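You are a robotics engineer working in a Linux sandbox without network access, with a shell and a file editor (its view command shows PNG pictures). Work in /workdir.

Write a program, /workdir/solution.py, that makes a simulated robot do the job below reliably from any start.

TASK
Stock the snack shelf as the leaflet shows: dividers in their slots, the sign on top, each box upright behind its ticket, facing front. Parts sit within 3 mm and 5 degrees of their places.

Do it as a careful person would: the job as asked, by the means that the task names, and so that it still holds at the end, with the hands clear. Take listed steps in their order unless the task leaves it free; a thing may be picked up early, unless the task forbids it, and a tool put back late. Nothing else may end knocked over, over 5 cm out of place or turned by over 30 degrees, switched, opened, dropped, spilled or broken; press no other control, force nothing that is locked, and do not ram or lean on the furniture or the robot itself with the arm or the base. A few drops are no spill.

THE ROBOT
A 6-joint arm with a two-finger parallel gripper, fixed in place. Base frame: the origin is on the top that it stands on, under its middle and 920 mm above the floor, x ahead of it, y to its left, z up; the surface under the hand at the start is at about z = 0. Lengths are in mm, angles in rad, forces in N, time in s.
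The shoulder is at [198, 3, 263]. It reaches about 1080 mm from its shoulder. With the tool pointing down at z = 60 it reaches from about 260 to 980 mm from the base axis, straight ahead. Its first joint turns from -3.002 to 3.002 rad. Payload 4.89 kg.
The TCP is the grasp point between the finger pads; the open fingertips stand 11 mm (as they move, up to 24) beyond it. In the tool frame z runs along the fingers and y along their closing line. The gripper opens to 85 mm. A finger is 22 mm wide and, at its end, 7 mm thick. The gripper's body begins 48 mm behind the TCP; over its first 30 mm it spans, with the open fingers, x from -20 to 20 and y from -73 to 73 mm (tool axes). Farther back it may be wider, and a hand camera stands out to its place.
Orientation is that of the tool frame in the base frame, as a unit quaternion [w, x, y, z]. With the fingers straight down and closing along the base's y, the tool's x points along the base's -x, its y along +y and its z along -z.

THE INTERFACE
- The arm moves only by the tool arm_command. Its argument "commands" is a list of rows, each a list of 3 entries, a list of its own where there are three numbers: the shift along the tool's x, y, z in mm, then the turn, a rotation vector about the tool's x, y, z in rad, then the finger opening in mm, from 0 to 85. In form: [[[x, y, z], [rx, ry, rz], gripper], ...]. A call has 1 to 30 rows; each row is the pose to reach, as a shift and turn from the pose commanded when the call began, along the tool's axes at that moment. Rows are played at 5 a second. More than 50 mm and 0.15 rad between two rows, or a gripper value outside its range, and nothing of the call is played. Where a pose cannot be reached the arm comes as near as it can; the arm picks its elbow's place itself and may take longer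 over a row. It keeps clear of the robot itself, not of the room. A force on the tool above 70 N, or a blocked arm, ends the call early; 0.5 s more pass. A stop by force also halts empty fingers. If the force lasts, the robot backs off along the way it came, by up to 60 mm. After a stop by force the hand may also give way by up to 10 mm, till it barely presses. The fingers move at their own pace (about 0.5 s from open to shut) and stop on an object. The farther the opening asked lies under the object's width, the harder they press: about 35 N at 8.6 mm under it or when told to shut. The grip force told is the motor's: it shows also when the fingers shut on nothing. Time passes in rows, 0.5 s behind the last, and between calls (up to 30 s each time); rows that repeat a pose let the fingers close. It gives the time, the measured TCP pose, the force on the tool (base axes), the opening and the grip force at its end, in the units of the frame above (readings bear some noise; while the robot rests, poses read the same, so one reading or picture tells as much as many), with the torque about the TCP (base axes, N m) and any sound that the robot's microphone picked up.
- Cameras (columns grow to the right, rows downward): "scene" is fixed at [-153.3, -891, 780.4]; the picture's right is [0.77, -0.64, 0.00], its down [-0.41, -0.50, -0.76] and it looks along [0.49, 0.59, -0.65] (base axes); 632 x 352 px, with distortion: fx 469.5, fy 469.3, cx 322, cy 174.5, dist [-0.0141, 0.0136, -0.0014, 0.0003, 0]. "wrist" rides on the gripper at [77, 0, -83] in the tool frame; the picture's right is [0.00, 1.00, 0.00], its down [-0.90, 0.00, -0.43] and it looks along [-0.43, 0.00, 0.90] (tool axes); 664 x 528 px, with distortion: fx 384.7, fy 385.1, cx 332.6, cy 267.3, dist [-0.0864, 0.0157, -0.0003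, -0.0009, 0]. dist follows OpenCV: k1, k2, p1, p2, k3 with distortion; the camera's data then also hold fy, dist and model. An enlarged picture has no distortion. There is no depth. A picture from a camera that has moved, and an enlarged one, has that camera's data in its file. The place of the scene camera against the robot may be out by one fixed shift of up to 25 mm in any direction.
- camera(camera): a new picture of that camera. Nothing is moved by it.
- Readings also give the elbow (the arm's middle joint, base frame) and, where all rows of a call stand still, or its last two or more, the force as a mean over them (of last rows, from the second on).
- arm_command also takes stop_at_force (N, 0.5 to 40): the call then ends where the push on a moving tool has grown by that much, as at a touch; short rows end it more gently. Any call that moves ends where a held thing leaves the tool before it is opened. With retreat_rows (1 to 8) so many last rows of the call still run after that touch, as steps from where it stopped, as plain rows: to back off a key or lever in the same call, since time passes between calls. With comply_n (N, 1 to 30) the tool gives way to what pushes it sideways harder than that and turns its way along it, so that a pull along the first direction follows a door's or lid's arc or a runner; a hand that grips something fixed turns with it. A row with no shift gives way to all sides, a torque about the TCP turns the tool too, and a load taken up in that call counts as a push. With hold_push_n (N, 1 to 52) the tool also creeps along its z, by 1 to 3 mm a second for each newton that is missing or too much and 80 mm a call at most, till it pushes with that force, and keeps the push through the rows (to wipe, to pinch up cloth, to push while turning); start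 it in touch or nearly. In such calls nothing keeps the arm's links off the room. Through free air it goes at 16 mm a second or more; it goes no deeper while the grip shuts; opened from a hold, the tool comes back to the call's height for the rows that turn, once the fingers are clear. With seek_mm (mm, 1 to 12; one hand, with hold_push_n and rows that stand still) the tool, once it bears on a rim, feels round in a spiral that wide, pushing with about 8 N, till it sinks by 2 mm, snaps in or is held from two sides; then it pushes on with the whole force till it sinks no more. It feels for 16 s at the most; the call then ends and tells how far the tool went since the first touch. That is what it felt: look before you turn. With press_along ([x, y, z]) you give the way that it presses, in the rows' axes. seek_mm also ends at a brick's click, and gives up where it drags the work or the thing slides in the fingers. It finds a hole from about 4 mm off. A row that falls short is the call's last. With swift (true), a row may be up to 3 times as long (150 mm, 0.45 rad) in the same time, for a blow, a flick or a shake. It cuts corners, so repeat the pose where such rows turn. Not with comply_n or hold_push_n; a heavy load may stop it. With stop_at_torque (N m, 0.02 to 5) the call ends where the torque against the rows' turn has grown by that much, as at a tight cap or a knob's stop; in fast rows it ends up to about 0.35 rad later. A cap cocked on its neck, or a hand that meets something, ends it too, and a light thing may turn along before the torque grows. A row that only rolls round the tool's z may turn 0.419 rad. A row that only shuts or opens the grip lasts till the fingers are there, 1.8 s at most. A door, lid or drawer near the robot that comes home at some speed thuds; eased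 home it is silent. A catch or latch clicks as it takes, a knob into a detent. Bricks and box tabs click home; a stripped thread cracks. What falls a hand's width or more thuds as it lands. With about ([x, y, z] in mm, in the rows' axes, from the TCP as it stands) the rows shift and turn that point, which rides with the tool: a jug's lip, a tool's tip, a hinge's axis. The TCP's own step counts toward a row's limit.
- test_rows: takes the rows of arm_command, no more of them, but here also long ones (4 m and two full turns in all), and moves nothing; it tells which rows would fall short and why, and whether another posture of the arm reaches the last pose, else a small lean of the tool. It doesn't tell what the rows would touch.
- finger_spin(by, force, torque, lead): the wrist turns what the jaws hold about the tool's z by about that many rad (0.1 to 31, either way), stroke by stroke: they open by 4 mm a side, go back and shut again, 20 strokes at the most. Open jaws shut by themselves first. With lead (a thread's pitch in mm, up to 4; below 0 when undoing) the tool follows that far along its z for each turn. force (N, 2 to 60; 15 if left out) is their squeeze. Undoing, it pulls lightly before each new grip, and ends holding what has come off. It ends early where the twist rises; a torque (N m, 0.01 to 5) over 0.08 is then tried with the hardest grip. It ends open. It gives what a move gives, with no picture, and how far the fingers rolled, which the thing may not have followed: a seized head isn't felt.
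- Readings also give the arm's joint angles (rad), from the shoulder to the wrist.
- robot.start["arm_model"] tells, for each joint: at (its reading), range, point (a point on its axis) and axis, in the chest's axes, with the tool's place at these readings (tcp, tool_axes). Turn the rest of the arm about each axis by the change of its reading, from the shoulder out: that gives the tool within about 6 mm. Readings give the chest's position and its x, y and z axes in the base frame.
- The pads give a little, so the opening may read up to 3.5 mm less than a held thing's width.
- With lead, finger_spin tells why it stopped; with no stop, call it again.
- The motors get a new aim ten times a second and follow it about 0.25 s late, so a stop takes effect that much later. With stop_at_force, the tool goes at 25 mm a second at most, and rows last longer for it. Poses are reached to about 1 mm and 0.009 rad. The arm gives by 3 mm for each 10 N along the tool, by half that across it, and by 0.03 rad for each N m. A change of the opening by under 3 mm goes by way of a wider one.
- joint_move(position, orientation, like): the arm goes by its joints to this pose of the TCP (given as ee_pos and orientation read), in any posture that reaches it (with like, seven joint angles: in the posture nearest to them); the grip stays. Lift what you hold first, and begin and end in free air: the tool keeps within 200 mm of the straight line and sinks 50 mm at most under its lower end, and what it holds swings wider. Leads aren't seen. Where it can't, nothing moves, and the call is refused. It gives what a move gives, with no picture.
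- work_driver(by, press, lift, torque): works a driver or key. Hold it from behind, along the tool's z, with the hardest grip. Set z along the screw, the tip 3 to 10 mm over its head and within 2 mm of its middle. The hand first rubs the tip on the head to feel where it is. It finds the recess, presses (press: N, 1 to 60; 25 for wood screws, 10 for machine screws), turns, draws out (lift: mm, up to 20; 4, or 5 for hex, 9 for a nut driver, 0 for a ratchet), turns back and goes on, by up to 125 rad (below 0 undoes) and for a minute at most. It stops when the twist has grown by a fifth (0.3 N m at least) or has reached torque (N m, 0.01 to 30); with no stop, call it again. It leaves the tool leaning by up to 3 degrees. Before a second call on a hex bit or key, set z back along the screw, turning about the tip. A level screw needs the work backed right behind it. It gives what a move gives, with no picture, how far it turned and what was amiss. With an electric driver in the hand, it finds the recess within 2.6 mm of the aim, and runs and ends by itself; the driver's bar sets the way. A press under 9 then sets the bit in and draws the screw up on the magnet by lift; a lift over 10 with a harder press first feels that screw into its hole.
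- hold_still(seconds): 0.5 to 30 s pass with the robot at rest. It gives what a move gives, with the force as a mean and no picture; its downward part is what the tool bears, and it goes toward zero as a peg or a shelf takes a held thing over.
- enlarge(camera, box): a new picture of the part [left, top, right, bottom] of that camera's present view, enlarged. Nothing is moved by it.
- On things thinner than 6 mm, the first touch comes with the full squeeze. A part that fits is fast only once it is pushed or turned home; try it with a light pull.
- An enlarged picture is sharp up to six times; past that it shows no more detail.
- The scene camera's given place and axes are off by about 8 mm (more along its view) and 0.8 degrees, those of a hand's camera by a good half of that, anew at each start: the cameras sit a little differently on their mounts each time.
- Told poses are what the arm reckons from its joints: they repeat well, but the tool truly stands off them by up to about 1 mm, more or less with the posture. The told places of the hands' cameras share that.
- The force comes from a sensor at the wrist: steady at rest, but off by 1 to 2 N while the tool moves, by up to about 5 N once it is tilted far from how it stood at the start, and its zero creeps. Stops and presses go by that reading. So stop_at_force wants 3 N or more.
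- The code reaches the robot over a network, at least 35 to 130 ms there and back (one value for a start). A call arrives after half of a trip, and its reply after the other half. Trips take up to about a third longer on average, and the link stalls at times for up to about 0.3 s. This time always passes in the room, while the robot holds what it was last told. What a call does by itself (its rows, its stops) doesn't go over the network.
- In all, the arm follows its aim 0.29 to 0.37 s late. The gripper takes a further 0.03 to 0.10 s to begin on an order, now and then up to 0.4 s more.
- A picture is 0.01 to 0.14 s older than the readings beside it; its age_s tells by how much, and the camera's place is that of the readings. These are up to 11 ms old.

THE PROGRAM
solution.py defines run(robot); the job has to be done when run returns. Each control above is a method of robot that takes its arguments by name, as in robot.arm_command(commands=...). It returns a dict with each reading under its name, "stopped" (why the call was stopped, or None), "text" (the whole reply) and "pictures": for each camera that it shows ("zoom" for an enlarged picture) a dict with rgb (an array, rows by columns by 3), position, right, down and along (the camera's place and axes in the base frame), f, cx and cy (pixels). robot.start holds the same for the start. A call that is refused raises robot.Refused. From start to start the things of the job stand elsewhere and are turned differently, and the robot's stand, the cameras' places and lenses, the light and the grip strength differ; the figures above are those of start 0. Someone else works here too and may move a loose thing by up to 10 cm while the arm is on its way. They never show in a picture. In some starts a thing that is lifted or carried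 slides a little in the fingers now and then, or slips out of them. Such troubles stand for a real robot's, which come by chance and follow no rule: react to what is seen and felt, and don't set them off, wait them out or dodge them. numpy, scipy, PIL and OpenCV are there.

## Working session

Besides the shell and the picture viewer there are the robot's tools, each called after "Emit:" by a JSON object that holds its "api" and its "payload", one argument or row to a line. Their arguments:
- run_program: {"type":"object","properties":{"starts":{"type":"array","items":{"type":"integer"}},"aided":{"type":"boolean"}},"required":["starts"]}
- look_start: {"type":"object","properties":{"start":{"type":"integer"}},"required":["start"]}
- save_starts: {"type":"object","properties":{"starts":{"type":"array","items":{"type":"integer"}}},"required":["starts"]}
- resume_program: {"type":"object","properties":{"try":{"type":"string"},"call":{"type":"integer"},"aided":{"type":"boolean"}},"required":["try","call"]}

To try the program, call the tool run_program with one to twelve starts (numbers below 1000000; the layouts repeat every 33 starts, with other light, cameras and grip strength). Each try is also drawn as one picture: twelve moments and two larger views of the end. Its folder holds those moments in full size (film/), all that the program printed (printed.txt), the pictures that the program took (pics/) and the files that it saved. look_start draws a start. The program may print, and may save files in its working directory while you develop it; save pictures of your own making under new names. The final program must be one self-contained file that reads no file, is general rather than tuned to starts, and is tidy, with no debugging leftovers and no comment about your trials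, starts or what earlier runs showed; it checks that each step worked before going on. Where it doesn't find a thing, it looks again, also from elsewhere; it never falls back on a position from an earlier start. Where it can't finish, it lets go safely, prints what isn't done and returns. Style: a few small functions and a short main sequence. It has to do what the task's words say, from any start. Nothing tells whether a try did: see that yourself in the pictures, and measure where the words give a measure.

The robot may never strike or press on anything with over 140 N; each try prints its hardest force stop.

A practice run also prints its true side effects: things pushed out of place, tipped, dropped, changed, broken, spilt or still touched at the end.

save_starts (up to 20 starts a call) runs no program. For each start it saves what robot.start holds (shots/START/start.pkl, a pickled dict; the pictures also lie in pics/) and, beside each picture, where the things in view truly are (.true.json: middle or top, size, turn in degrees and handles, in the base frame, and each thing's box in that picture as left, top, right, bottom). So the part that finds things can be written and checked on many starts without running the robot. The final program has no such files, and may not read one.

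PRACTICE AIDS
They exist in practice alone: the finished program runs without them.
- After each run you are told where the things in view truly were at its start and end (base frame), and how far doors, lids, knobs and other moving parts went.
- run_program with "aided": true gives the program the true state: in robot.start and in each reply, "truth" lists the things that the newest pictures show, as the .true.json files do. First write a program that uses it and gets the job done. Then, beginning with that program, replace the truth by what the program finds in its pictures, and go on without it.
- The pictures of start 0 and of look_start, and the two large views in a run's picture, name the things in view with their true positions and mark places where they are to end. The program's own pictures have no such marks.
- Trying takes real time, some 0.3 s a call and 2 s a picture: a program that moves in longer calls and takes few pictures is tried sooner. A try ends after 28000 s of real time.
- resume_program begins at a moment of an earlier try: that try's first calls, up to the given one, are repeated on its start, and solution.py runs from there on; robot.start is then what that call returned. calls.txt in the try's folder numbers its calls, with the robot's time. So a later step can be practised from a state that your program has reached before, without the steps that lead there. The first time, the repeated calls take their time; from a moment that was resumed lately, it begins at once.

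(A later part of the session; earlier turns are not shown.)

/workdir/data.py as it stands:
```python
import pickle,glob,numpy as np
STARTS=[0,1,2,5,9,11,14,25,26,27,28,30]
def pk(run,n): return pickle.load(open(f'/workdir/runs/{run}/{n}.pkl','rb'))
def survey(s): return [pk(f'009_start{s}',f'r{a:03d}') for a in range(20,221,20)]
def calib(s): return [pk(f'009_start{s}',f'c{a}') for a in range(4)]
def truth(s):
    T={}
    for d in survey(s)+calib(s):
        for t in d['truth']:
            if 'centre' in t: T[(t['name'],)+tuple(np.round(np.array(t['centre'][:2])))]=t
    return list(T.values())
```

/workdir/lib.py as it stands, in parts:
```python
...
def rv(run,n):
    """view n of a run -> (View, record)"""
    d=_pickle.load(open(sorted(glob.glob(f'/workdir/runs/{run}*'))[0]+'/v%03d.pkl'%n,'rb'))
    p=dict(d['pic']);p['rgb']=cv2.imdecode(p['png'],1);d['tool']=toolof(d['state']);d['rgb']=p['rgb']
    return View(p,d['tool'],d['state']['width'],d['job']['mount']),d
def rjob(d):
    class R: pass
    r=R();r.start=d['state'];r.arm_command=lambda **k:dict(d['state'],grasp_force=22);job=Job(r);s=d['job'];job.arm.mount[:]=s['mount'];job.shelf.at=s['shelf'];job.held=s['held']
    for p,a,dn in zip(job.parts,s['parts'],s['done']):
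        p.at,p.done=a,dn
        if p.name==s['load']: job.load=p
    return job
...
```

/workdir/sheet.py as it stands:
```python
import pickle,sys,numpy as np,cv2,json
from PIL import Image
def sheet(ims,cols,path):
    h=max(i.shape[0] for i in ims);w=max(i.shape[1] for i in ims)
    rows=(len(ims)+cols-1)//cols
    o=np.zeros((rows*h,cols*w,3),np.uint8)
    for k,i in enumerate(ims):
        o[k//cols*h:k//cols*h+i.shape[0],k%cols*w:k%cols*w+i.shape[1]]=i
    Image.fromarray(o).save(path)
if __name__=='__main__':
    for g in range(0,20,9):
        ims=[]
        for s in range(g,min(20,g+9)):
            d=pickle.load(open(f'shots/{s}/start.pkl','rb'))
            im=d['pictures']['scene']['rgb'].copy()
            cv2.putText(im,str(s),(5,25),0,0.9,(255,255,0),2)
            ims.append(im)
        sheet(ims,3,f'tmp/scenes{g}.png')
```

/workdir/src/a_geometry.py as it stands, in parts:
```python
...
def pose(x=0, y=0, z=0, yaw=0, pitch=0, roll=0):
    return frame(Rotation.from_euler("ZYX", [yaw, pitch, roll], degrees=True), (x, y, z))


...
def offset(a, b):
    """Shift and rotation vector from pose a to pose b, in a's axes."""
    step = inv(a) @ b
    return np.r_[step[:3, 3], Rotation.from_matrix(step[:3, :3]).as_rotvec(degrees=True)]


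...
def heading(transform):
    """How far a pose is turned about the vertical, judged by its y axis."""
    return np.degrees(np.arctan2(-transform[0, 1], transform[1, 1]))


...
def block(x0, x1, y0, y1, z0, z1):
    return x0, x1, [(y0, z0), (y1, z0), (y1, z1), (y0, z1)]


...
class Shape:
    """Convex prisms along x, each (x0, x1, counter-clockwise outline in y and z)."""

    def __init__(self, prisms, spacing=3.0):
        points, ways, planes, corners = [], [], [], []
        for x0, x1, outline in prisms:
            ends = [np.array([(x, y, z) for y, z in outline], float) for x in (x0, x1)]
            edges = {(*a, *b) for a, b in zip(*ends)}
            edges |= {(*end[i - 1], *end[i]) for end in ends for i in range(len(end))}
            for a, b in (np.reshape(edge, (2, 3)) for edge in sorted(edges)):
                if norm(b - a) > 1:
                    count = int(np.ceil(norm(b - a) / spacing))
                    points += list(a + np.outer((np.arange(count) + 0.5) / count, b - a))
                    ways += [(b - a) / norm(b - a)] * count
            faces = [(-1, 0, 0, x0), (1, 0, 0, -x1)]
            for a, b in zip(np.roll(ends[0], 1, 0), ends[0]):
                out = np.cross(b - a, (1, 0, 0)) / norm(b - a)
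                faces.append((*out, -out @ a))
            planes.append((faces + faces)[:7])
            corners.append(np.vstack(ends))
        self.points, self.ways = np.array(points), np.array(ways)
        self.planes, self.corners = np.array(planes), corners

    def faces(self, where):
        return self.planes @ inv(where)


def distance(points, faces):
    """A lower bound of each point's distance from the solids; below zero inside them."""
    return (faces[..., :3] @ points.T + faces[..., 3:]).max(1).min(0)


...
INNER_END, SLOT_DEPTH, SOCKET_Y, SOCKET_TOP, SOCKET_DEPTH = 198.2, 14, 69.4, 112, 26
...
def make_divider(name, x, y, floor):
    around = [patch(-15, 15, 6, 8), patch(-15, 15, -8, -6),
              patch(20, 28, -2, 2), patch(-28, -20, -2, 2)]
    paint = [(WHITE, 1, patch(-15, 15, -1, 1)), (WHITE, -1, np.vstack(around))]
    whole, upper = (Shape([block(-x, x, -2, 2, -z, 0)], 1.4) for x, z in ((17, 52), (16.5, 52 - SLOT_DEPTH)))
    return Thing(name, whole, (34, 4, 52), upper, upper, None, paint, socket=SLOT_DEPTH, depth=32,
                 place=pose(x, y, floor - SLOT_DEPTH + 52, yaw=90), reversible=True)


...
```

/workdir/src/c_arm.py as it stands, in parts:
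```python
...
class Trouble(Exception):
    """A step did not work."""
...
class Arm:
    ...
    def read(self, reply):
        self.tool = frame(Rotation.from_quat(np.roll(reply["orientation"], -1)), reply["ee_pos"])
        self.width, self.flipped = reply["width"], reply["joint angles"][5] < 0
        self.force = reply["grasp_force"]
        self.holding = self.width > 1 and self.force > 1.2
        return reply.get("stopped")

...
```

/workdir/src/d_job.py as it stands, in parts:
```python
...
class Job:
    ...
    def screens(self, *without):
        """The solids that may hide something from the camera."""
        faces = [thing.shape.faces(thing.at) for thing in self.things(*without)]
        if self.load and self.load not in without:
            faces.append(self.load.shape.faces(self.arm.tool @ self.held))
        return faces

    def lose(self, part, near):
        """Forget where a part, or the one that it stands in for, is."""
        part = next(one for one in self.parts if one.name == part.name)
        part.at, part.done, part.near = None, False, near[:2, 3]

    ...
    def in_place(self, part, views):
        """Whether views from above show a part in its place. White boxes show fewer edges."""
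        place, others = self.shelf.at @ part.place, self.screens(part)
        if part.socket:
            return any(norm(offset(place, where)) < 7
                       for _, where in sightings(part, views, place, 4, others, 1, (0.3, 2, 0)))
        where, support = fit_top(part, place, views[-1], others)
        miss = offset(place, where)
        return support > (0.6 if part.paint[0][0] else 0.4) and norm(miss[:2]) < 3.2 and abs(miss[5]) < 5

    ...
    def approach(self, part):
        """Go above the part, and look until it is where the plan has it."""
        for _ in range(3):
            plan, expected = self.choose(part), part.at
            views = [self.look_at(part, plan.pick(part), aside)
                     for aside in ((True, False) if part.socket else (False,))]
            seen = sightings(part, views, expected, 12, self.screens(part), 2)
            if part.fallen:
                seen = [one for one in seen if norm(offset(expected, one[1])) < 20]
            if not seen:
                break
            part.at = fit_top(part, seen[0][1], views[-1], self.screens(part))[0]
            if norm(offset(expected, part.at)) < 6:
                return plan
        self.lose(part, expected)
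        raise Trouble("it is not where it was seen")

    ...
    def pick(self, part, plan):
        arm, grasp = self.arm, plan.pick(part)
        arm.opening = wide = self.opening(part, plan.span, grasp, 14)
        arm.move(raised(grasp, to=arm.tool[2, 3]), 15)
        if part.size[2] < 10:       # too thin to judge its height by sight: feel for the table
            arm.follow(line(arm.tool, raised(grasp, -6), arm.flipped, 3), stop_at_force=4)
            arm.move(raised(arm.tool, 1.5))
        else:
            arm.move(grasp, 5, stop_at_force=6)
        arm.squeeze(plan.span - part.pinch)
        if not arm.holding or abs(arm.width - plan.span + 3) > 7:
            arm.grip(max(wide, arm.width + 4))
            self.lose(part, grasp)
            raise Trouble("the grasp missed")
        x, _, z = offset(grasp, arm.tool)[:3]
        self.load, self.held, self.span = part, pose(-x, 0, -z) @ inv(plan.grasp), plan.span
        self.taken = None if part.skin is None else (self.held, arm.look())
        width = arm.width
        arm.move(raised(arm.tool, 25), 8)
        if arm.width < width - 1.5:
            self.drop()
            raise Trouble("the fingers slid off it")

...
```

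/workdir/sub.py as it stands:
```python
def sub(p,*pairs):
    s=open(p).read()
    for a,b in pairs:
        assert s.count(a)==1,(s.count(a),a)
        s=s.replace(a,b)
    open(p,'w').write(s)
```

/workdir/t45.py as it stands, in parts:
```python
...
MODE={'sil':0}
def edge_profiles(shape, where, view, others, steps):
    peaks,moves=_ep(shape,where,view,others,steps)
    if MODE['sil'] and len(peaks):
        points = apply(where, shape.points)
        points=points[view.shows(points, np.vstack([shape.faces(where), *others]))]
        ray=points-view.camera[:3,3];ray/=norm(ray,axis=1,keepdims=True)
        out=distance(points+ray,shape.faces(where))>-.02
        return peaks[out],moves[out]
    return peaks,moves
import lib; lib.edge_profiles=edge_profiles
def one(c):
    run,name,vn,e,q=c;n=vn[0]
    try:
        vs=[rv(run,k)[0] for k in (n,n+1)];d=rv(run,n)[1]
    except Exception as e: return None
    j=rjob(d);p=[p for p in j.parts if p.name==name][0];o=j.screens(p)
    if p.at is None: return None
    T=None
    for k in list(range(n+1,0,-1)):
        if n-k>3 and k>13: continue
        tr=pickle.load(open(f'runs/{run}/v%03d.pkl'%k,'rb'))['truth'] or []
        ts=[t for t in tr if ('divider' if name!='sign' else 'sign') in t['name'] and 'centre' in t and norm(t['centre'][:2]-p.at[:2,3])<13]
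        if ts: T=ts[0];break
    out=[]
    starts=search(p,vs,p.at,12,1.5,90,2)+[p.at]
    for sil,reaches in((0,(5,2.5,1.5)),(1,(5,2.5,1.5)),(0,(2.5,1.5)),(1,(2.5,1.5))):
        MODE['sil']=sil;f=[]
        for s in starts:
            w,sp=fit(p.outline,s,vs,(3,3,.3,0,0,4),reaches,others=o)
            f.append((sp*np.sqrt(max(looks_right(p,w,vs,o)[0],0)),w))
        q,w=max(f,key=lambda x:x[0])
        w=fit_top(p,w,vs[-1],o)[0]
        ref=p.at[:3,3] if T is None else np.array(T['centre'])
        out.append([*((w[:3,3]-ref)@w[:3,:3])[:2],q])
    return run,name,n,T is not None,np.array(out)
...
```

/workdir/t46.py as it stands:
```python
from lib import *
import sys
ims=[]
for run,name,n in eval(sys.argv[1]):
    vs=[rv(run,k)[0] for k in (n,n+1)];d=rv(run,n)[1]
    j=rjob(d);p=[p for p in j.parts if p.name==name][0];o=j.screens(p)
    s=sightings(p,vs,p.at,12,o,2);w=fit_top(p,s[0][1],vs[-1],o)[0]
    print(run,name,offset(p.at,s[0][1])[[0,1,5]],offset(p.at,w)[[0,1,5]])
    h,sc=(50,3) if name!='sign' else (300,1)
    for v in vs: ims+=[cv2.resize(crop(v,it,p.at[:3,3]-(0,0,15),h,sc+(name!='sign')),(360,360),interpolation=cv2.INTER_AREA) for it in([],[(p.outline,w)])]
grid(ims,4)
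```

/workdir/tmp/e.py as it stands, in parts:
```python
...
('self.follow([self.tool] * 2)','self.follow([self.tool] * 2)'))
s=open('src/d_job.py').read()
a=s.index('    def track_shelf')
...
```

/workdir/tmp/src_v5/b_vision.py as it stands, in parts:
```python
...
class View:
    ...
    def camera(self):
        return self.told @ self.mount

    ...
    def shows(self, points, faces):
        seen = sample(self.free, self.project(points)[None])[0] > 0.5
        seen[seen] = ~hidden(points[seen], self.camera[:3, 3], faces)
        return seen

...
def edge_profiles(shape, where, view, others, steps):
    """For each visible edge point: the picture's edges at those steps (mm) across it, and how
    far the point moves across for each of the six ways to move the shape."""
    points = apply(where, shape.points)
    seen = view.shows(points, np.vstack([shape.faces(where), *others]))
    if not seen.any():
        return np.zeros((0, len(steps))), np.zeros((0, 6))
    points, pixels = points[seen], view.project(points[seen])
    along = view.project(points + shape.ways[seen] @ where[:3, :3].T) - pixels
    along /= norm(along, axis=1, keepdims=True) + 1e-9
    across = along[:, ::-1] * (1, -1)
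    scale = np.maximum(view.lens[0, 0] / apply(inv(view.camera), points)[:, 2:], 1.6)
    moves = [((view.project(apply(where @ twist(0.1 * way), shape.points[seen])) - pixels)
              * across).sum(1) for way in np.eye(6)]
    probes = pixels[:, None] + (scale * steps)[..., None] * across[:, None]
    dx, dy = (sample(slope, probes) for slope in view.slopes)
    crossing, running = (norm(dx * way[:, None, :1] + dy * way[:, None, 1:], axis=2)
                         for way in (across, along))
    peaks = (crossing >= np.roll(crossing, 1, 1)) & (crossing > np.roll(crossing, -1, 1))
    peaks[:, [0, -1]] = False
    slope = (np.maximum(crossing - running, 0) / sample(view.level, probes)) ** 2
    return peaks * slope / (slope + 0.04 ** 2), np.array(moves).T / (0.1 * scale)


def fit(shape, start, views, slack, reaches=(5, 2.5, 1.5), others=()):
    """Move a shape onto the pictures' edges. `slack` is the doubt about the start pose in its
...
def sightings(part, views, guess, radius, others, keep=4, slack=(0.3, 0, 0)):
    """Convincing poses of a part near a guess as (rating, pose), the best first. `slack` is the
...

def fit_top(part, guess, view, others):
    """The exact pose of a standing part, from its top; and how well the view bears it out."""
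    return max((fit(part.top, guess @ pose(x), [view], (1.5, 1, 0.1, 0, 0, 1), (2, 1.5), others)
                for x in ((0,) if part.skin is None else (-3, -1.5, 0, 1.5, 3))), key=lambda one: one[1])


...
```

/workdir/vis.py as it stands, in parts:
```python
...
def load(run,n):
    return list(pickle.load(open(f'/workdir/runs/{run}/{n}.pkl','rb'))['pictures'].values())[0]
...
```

View /workdir/tmp/a.png

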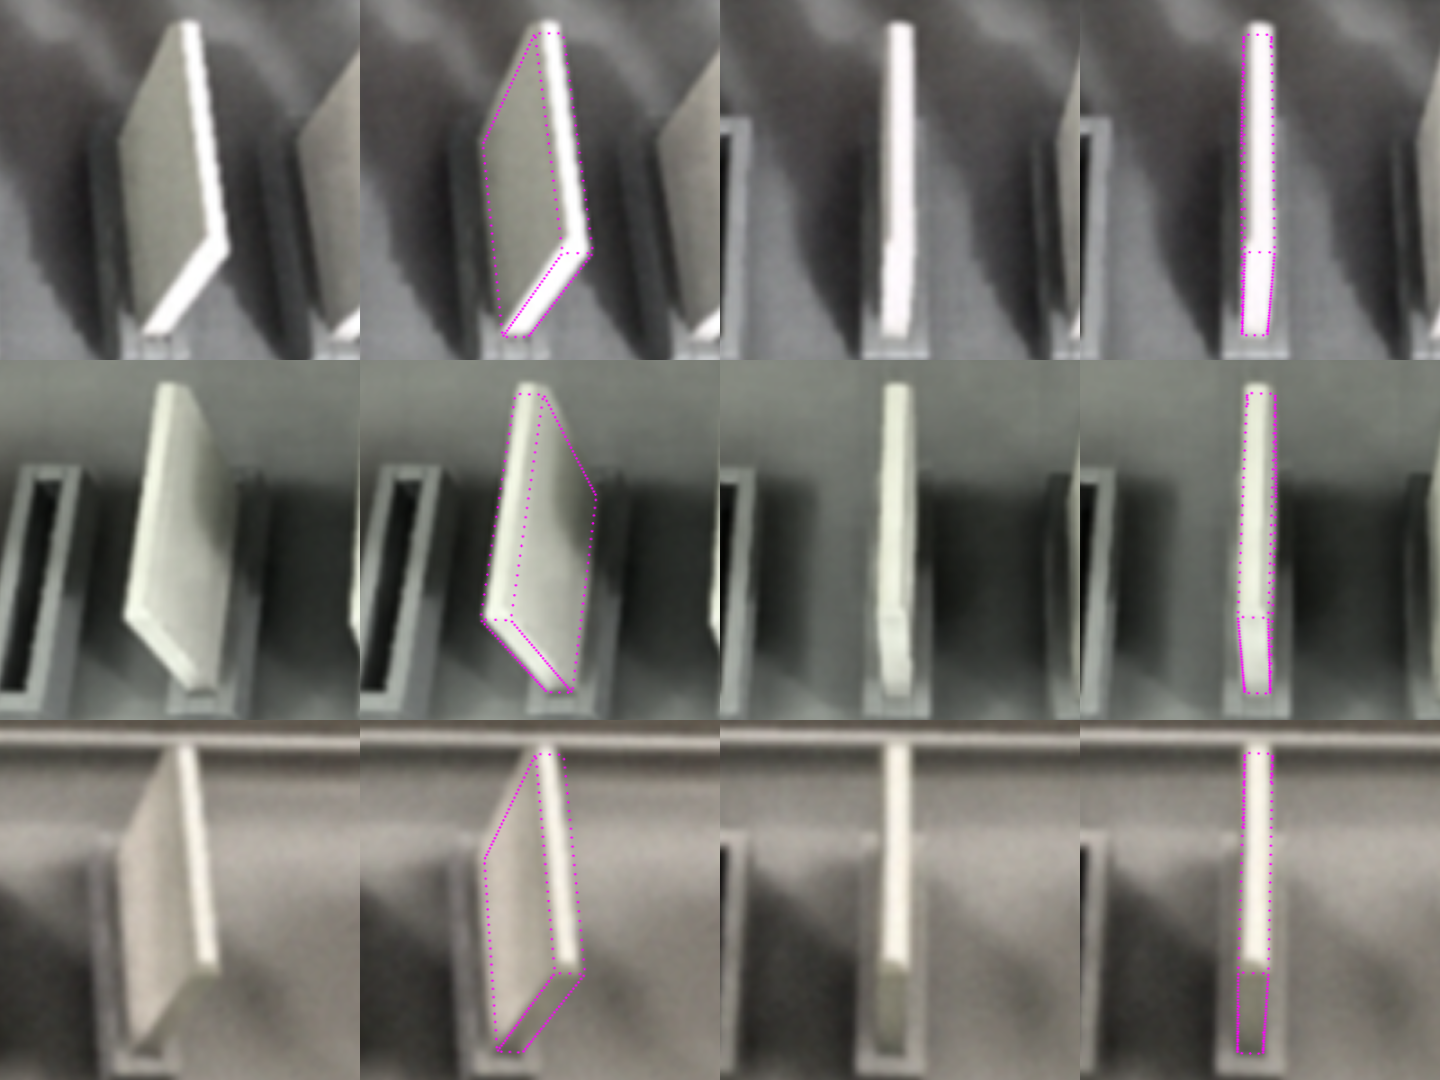

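```bash
cd /workdir; python3 - <<'EOF'
from sub import sub
sub('t45.py',("return peaks[out],moves[out]","return peaks,moves*np.where(out,1,MODE['sil'])[:,None]**0 if 0 else moves*1,np.where(out,1,MODE['sil'])"),
("    return peaks,moves\nimport","    return peaks,moves,np.ones(len(peaks))\nimport inspect\nsrc=open('src/b_vision.py').read();src=src[src.index('def fit('):src.index('def mean_over')]\nsrc=src.replace('peaks, moves = map(np.vstack','peaks, moves, wt = map(np.concatenate').replace('trust = pull','trust = wt * pull').replace('(peaks * near).max(1).sum() / (len(peaks) + 8)','(peaks * near).max(1)@wt / (wt.sum() + 8)')\nexec(src)\nimport"),
("lib.edge_profiles=edge_profiles","lib.edge_profiles=edge_profiles;lib.fit=fit"),
("((0,(5,2.5,1.5)),(1,(5,2.5,1.5)),(0,(2.5,1.5)),(1,(2.5,1.5)))","((0,(5,2.5,1.5)),(.5,(5,2.5,1.5)),(.3,(5,2.5,1.5)),(.15,(5,2.5,1.5)))"),
("@w[:3,:3])[:2],q]","@d['tool'][:3,:3]@np.eye(3))[:2] if 0 else ((w[:3,3]-ref)@w[:3,:3])[:2]*np.sign(w[:3,0]@vs[1].tool[:3,0]),q]".replace("@d['tool'][:3,:3]@np.eye(3))[:2] if 0 else ((w[:3,3]-ref)","")),
("'rms',","'mean',A[:,k,:2].mean(0),'rms',"))
EOF
time OMP_NUM_THREADS=1 OPENBLAS_NUM_THREADS=1 python3 t45.py; python3 -c "
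from lib import *
import pickle
R=pickle.load(open('tmp/div45.pkl','rb'))
for r in R:
    if abs(r[4][:,0]).max()>2.9: print(r[:4],r[4][:,0].round(1))
"
```

```text
sign 0 truth 1 275
   0 mean [ 0.34 -0.11] rms [1.09 0.65] max [5.35 1.72] >2: [17  0] q [0.37 0.46 0.58]
   1 mean [ 0.36 -0.1 ] rms [1.07 0.65] max [2.92 1.73] >2: [20  0] q [0.39 0.48 0.61]
   2 mean [ 0.38 -0.1 ] rms [1.12 0.65] max [3.88 1.73] >2: [21  0] q [0.38 0.49 0.62]
   3 mean [ 0.39 -0.1 ] rms [1.13 0.65] max [3.89 1.73] >2: [21  0] q [0.4  0.5  0.63]
sign 0 truth 0 36
   0 mean [ 0.99 -0.12] rms [1.69 0.97] max [5.18 3.07] >2: [3 2] q [0.35 0.42 0.59]
   1 mean [ 0.75 -0.09] rms [0.95 0.98] max [1.89 3.08] >2: [0 2] q [0.5  0.5  0.63]
   2 mean [ 0.73 -0.09] rms [0.97 0.99] max [2.1  3.07] >2: [1 2] q [0.49 0.51 0.64]
   3 mean [ 0.71 -0.09] rms [0.95 0.99] max [1.85 3.07] >2: [0 2] q [0.5  0.51 0.65]
sign 1 truth 0 37
   0 mean [-0.04  0.22] rms [2.16 0.72] max [9.13 1.77] >2: [5 0] q [0.46 0.55 0.7 ]
   1 mean [-0.05  0.21] rms [2.17 0.72] max [9.26 1.72] >2: [5 0] q [0.47 0.55 0.74]
   2 mean [-0.08  0.21] rms [2.54 0.71] max [12.06  1.71] >2: [6 0] q [0.46 0.56 0.75]
   3 mean [0.02 0.22] rms [2.2  0.72] max [9.24 1.72] >2: [6 0] q [0.46 0.56 0.76]
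('018_start10', 'front divider 2', 34, True) [2.6 2.9 2.9 0.1]
('023_start15', 'front divider 1', 99, False) [5.  1.4 1.4 1.4]
('023_start16', 'sign', 46, False) [ -9.1  -9.3 -12.1  -9.2]
('023_start18', 'sign', 52, False) [7.2 7.1 7.1 7.1]
('024_start29', 'back divider 3', 14, False) [5.2 0.7 0.7 0.7]
('031_start35', 'back divider 3', 22, True) [5.3 1.2 1.2 1.3]
('031_start35', 'front divider 1', 30, False) [4.8 0.5 0.5 0.5]
('031_start35', 'front divider 4', 43, True) [-0.3 -1.8 -3.9 -3.9]
real	1m28.458s
user	2m50.568s
sys	0m4.412s
```

```bash
cd /workdir; cp -r src tmp/src_v6; python3 - <<'EOF'
from sub import sub
sub('src/a_geometry.py',
('''    """Convex prisms along x, each (x0, x1, counter-clockwise outline in y and z)."""

    def __init__(self, prisms, spacing=3.0):
        points, ways, planes, corners = [], [], [], []
''','''    """Convex prisms along x, each (x0, x1, counter-clockwise outline in y and z). On a plain
    shape all faces have one colour."""

    def __init__(self, prisms, spacing=3.0, plain=False):
        points, ways, planes, corners = [], [], [], []
'''),
("        self.planes, self.corners = np.array(planes), corners","        self.planes, self.corners, self.plain = np.array(planes), corners, plain"),
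("whole, upper = (Shape([block(-x, x, -2, 2, -z, 0)], 1.4) for x, z in ((17, 52), (16.5, 52 - SLOT_DEPTH)))",
 "whole, upper = (Shape([block(-x, x, -2, 2, -z, 0)], 1.4, plain=True)\n                    for x, z in ((17, 52), (16.5, 52 - SLOT_DEPTH)))"))
sub('src/b_vision.py',
('''    seen = view.shows(points, np.vstack([shape.faces(where), *others]))
    if not seen.any():
''','''    seen = view.shows(points, np.vstack([shape.faces(where), *others]))
    if shape.plain:     # its creases show less surely than its outline, so they count half
        rays = points - view.camera[:3, 3]
        seen[::2] &= distance(points + rays / norm(rays[0]), shape.faces(where))[::2] > -0.02
    if not seen.any():
'''))
sub('src/d_job.py',("            self.lose(part, grasp)\n            raise Trouble(\"the grasp missed\")","            raise Trouble(\"the grasp missed\")"))
EOF
cat > t47.py <<'EOF'
from lib import *
import pickle
from multiprocessing import Pool
cases=pickle.load(open('tmp/divcases.pkl','rb'));R={r[:3]:r for r in pickle.load(open('tmp/div45.pkl','rb'))}
def one(c):
    run,name,vn,e,q=c;n=vn[0]
    vs=[rv(run,k)[0] for k in (n,n+1)];d=rv(run,n)[1]
    j=rjob(d);p=[p for p in j.parts if p.name==name][0];o=j.screens(p)
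    if p.at is None or name=='sign': return
    s=sightings(p,vs,p.at,12,o,2);w=fit_top(p,s[0][1],vs[-1],o)[0]
    return run,name,n,offset(p.at,w)[[0,1,5]],s[0][0]
cv2.setNumThreads(1)
A=[r for r in Pool(2).map(one,cases) if r]
E=np.array([a[3] for a in A]);print(E.std(0),abs(E).max(0),min(a[4] for a in A))
for a in A:
    if abs(a[3][0])>2.3: print(a)
EOF
OMP_NUM_THREADS=1 OPENBLAS_NUM_THREADS=1 python3 t47.py; python3 t46.py "[('023_start16','sign',46),('023_start18','sign',52)]"
```

```text
[1.   0.96 1.39] [3.25 5.15 3.98] 0.38356708456746413
('018_start10', 'front divider 2', 34, array([-2.88,  0.05, -2.24]), np.float64(0.495374116706613))
('022_start16', 'back divider 4', 29, array([-2.56, -1.35,  1.62]), np.float64(0.7176326351753196))
('022_start19', 'back divider 1', 14, array([-2.54, -0.2 ,  0.05]), np.float64(0.694649848890757))
('022_start19', 'front divider 2', 39, array([-2.61,  2.71, -0.63]), np.float64(0.5250960655065884))
('023_start15', 'back divider 3', 25, array([2.97, 0.14, 0.53]), np.float64(0.627442924702404))
('023_start16', 'back divider 3', 22, array([-2.56, -1.15,  1.33]), np.float64(0.7332193751405996))
('023_start18', 'back divider 4', 26, array([-2.57,  0.75, -1.63]), np.float64(0.6150340222392243))
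('023_start18', 'front divider 4', 46, array([3.25, 5.15, 1.56]), np.float64(0.5251390910413011))
('024_start7', 'front divider 2', 52, array([-2.44, -1.32,  2.19]), np.float64(0.5950771358543422))
('031_start32', 'front divider 3', 38, array([-2.31, -0.38, -2.04]), np.float64(0.538317491799907))
023_start16 sign [11.73 -1.18  0.08] [ 9.13 -1.73  0.26]
023_start18 sign [-7.    0.21  0.83] [-7.16  0.18  0.88]
```

View /workdir/tmp/a.png

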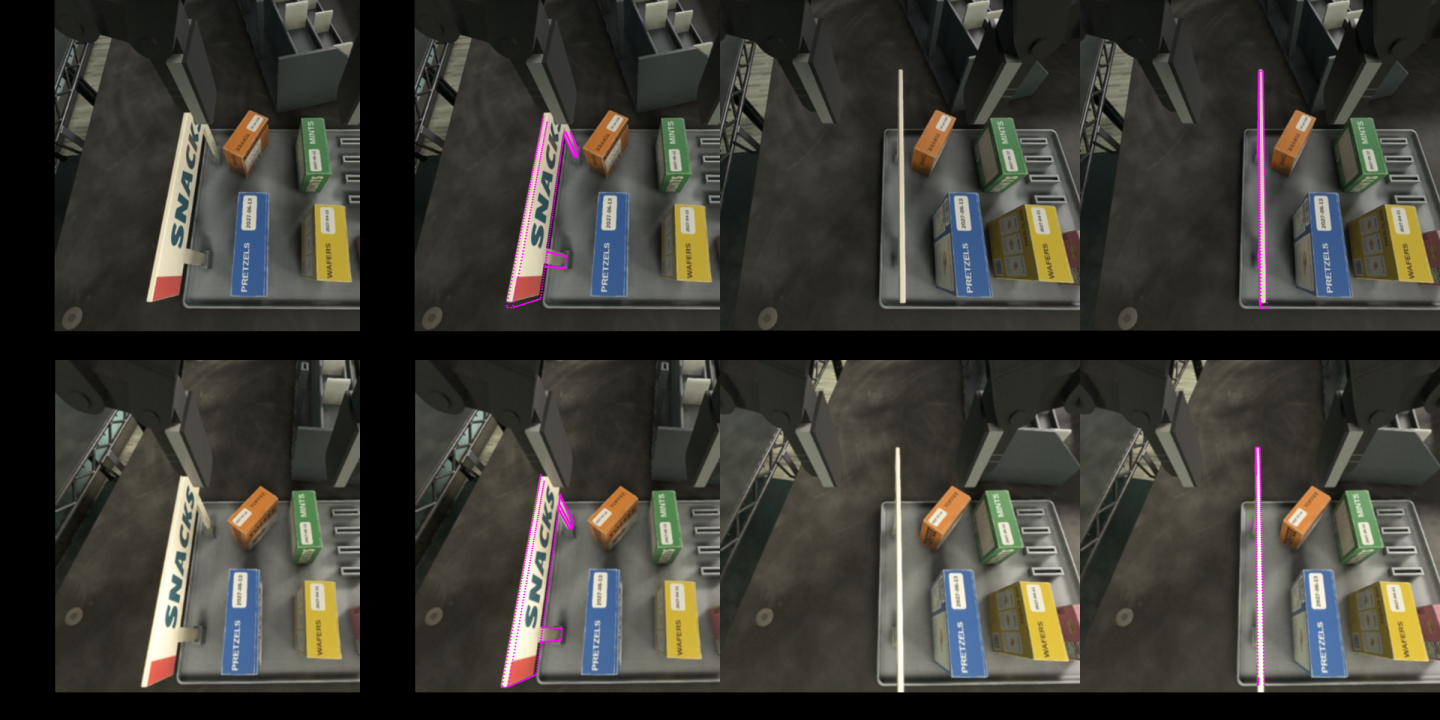

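```bash
cd /workdir; cat > t48.py <<'EOF'
from lib import *
import pickle
from multiprocessing import Pool
cases=[c for c in pickle.load(open('tmp/divcases.pkl','rb')) if c[1]=='sign']
def one(c):
    run,name,vn,e,q=c;n=vn[0]
    vs=[rv(run,k)[0] for k in (n,n+1)];d=rv(run,n)[1]
    j=rjob(d);p=[p for p in j.parts if p.name==name][0];o=j.screens(p);T=None
    for k in list(range(n+1,0,-1)):
        tr=pickle.load(open(f'runs/{run}/v%03d.pkl'%k,'rb'))['truth'] or []
        ts=[t for t in tr if 'centre' in t and t['size'][0]==200 and norm(t['centre'][:2]-p.at[:2,3])<25]
        if ts: T=ts[0];break
    if T is None: return
    err=lambda w:((w[:3,3]-T['centre'])@w[:3,:3])[0]
    s=sightings(p,vs,p.at,12,o,2)[0][1];w=fit_top(p,s,vs[-1],o)[0]
    m=max((fit(p.top,s@pose(x),vs,(1.5,1,.1,0,0,1),(2,1.5),o) for x in (-9,-6,-3,0,3,6,9)),key=lambda x:x[1])[0]
    m2=max((fit(p.top,s@pose(x),vs,(3,1,.1,0,0,1),(2.5,1.5),o) for x in (-6,-3,0,3,6)),key=lambda x:x[1])[0]
    return run,np.array([err(x) for x in (p.at,s,w,m,fit_top(p,m,vs[-1],o)[0],m2)])
cv2.setNumThreads(1)
A=[r for r in Pool(2).map(one,cases) if r]
E=np.array([a[1] for a in A]);print(len(E),E.mean(0),E.std(0),abs(E).max(0))
for a in A:
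    if abs(a[1][1:]).max()>2: print(a)
EOF
OMP_NUM_THREADS=1 OPENBLAS_NUM_THREADS=1 python3 t48.py; python3 -c "
from lib import *
print([(t['name'],t.get('size')) for t in rv('023_start16',46)[1]['truth']])"
```

```text
[('stepped snack shelf', [406.0, 153.0, 112.0]), ('gummy box', [54.0, 30.0, 60.0]), ('shelf divider', [4.0, 34.0, 52.0]), ('mint box', [78.0, 30.0, 70.0]), ('shelf divider', [4.0, 34.0, 52.0]), ('toffee box', [66.0, 30.0, 66.0]), ('shelf divider', [4.0, 34.0, 52.0]), ('fig roll box', [88.0, 30.0, 74.0]), ('shelf divider', [4.0, 34.0, 52.0]), ('almond box', [72.0, 30.0, 68.0]), ('pretzel box', [88.0, 30.0, 100.0]), ('shelf divider', [4.0, 34.0, 52.0]), ('wafer box', [66.0, 30.0, 96.0]), ('shelf divider', [4.0, 34.0, 52.0]), ('cocoa box', [72.0, 30.0, 104.0]), ('shelf divider', [4.0, 34.0, 52.0])]/workdir/t48.py:21: RuntimeWarning: Mean of empty slice.
  E=np.array([a[1] for a in A]);print(len(E),E.mean(0),E.std(0),abs(E).max(0))
numpy/_core/_methods.py:144: RuntimeWarning: invalid value encountered in scalar divide
  ret = ret.dtype.type(ret / rcount)
numpy/_core/_methods.py:222: RuntimeWarning: Degrees of freedom <= 0 for slice
  ret = _var(a, axis=axis, dtype=dtype, out=out, ddof=ddof,
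numpy/_core/_methods.py:180: RuntimeWarning: invalid value encountered in divide
  arrmean = um.true_divide(arrmean, div, out=arrmean,
numpy/_core/_methods.py:214: RuntimeWarning: invalid value encountered in scalar divide
  ret = ret.dtype.type(ret / rcount)
Traceback (most recent call last):
  File "/workdir/t48.py", line 21, in <module>
    E=np.array([a[1] for a in A]);print(len(E),E.mean(0),E.std(0),abs(E).max(0))
                                                                  ~~~~~~~~~~^^^
ValueError: zero-size array to reduction operation maximum which has no identity
```

```bash
cd /workdir; python3 - <<'EOF'
from sub import sub
sub('t48.py',("    if T is None: return\n","    T=dict(centre=p.at[:3,3])\n"),("    if abs(a[1][1:]).max()>2: print(a)","    if np.ptp(a[1][2:])>1: print(a)"))
EOF
OMP_NUM_THREADS=1 OPENBLAS_NUM_THREADS=1 python3 t48.py; for r in runs/0[12][0-9]_* runs/031_*; do sed -n '/^== sign/,/^== pretzels/p' $r/log.txt 2>/dev/null | grep "SEEK" | head -3| sed "s|^|$r|" | cut -c1-120; done
```

```text
37 [0.   0.25 0.04 0.46 0.25 0.45] [0.   2.29 2.16 2.39 2.2  2.39] [ 0.   11.73  9.13 11.73  9.14 11.73]
('018_start25', array([ 0.  , -0.97, -0.81,  3.52,  3.91,  3.52]))
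('020_start25', array([ 0.  ,  0.1 , -2.5 ,  3.31,  0.01,  3.21]))
('022_start17', array([ 0.  ,  0.26, -2.65,  0.31, -2.6 ,  0.28]))
('022_start21', array([0.  , 0.66, 1.86, 0.65, 1.83, 0.65]))
('023_start16', array([ 0.  , 11.73,  9.13, 11.73,  9.14, 11.73]))
('031_start35', array([0.  , 0.68, 2.81, 0.7 , 2.83, 0.68]))
('031_start48', array([ 0.  ,  0.86, -1.91,  0.88, -1.87,  0.86]))
('031_start53', array([ 0.  ,  0.99, -0.17,  0.99, -0.19,  1.  ]))
runs/014_start4   SEEK clock: 457.9 | ee_pos: [411.9, 65.6, 222.1] | orientation: [0.125, 0.712, 0.679, -0.128] | contac
runs/014_start5   SEEK clock: 456.1 | ee_pos: [435.8, 21.9, 168.8] | orientation: [0.12, 0.695, 0.699, -0.118] | contact
runs/018_start0   SEEK the tool went since the first touch: [-0.2, -2.0, -30.9]
runs/018_start13   SEEK the tool went since the first touch: [-2.8, -0.8, -26.0]
runs/018_start25   SEEK the tool went since the first touch: [2.2, 6.0, -7.3]
runs/018_start25   SEEK the tool went since the first touch: [1.4, 6.3, -5.6]
runs/020_start12   SEEK the tool went since the first touch: [1.1, 0.0, -0.3]
runs/020_start25   SEEK the tool went since the first touch: [0.0, 2.6, -26.0]
runs/022_start17   SEEK the tool went since the first touch: [1.6, 3.2, -26.4]
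runs/022_start18   SEEK the tool went since the first touch: [0.1, 0.8, -26.1]
runs/022_start20   SEEK the tool went since the first touch: [1.7, -0.9, -25.5]
runs/023_start18   SEEK the tool went since the first touch: [2.6, 9.0, -7.2]
runs/023_start22   SEEK the tool went since the first touch: [-1.2, -0.4, -25.9]
runs/023_start23   SEEK the tool went since the first touch: [-2.0, 0.3, -26.0]
runs/031_start48   SEEK the tool went since the first touch: [0.1, 2.5, -26.0]
runs/031_start53   SEEK the tool went since the first touch: [0.4, 1.0, -0.1]
runs/031_start55   SEEK the tool went since the first touch: [0.2, 1.3, 0.3]
```

```bash
cd /workdir; cat > t49.py <<'EOF'
from lib import *
import pickle
from multiprocessing import Pool
cases=[c for c in pickle.load(open('tmp/divcases.pkl','rb')) if c[1]!='sign']
def one(c):
    run,name,vn,e,q=c;n=vn[0]
    vs=[rv(run,k)[0] for k in (n,n+1)];d=rv(run,n)[1]
    j=rjob(d);p=[p for p in j.parts if p.name==name][0];o=j.screens(p);T=None
    if p.at is None: return
    for k in list(range(n+1,0,-1)):
        if n-k>3 and k>13: continue
        tr=pickle.load(open(f'runs/{run}/v%03d.pkl'%k,'rb'))['truth'] or []
        ts=[t for t in tr if 'divider' in t['name'] and norm(t['centre'][:2]-p.at[:2,3])<13]
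        if ts: T=ts[0];break
    if T is None: return
    err=lambda w:[*((w[:3,3]-T['centre'])@w[:3,:3])[:2]*np.sign(w[:3,0]@vs[1].tool[:3,0]),(heading(w)-T['yaw'])%180-90]
    s=sightings(p,vs,p.at,12,o,2)[0][1];w=fit_top(p,s,vs[-1],o)[0]
    m=max((fit(p.top,s@pose(x),vs,(1.5,1,.1,0,0,1),(2,1.5),o) for x in (-3,-1.5,0,1.5,3)),key=lambda x:x[1])[0]
    m2=fit(p.top,s,vs,(1.5,1,.1,0,0,1),(2,1.5),o)[0]
    m3=fit(p.top,s,vs,(1.5,1,1,0,0,1),(2,1.5),o)[0]
    return run,name,np.array([err(x) for x in (p.at,s,w,m,m2,m3)])
cv2.setNumThreads(1)
A=[r for r in Pool(2).map(one,cases) if r]
E=np.array([a[2] for a in A]);print(len(E));print(np.hstack([E.mean(0),E.std(0),abs(E).max(0)]))
EOF
OMP_NUM_THREADS=1 OPENBLAS_NUM_THREADS=1 python3 t49.py
```

```text
275
[[-0.13  0.03  0.13  0.99  1.05  1.24  3.26  6.02  3.92]
 [ 0.53 -0.09  0.01  0.77  0.67  0.81  2.34  1.74  2.91]
 [ 0.39 -0.1   0.08  0.98  0.64  0.64  2.87  1.73  2.88]
 [ 0.46 -0.1   0.01  0.82  0.66  0.82  3.05  1.75  2.93]
 [ 0.55 -0.09  0.01  0.77  0.67  0.83  2.33  1.73  2.96]
 [ 0.54 -0.09  0.02  0.79  0.66  0.76  2.34  1.7   2.98]]
```

```bash
cd /workdir; python3 - <<'EOF'
from sub import sub
sub('src/a_geometry.py',("    whole, upper = (Shape([block(-x, x, -2, 2, -z, 0)], 1.4, plain=True)\n                    for x, z in ((17, 52), (16.5, 52 - SLOT_DEPTH)))",
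"    whole, upper = (Shape([block(-17, 17, -2, 2, -z, 0)], 1.4, plain=True) for z in (52, 52 - SLOT_DEPTH))"))
EOF
OMP_NUM_THREADS=1 OPENBLAS_NUM_THREADS=1 python3 t49.py
```

```text
275
[[-0.13  0.03  0.13  0.99  1.05  1.24  3.26  6.02  3.92]
 [ 0.26 -0.1   0.    0.73  0.66  0.52  2.45  1.71  2.13]
 [ 0.32 -0.11  0.06  0.96  0.64  0.58  2.85  1.81  2.02]
 [ 0.27 -0.11  0.    0.73  0.66  0.52  2.27  1.75  2.2 ]
 [ 0.26 -0.1  -0.    0.74  0.66  0.53  2.8   1.72  2.22]
 [ 0.2  -0.1   0.01  0.71  0.65  0.5   2.03  1.68  2.09]]
```

```bash
cd /workdir; python3 - <<'EOF'
from sub import sub
sub('src/b_vision.py',('''def fit_top(part, guess, view, others):
    """The exact pose of a standing part, from its top; and how well the view bears it out."""
    return max((fit(part.top, guess @ pose(x), [view], (1.5, 1, 0.1, 0, 0, 1), (2, 1.5), others)
                for x in ((0,) if part.skin is None else (-3, -1.5, 0, 1.5, 3))), key=lambda one: one[1])''',
'''def fit_top(part, guess, views, others):
    """The exact pose of a standing part, from its top; and how well the views bear it out."""
    return max((fit(part.top, guess @ pose(x), views, (1.5, 1, 0.1, 0, 0, 1), (2, 1.5), others)
                for x in (-3, -1.5, 0, 1.5, 3)), key=lambda one: one[1])'''))
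sub('src/d_job.py',("fit_top(part, place, views[-1], others)","fit_top(part, place, views[-1:], others)"),("fit_top(part, seen[0][1], views[-1], self","fit_top(part, seen[0][1], views, self"))
EOF
./build.sh
```

```text
1355 solution.py
```

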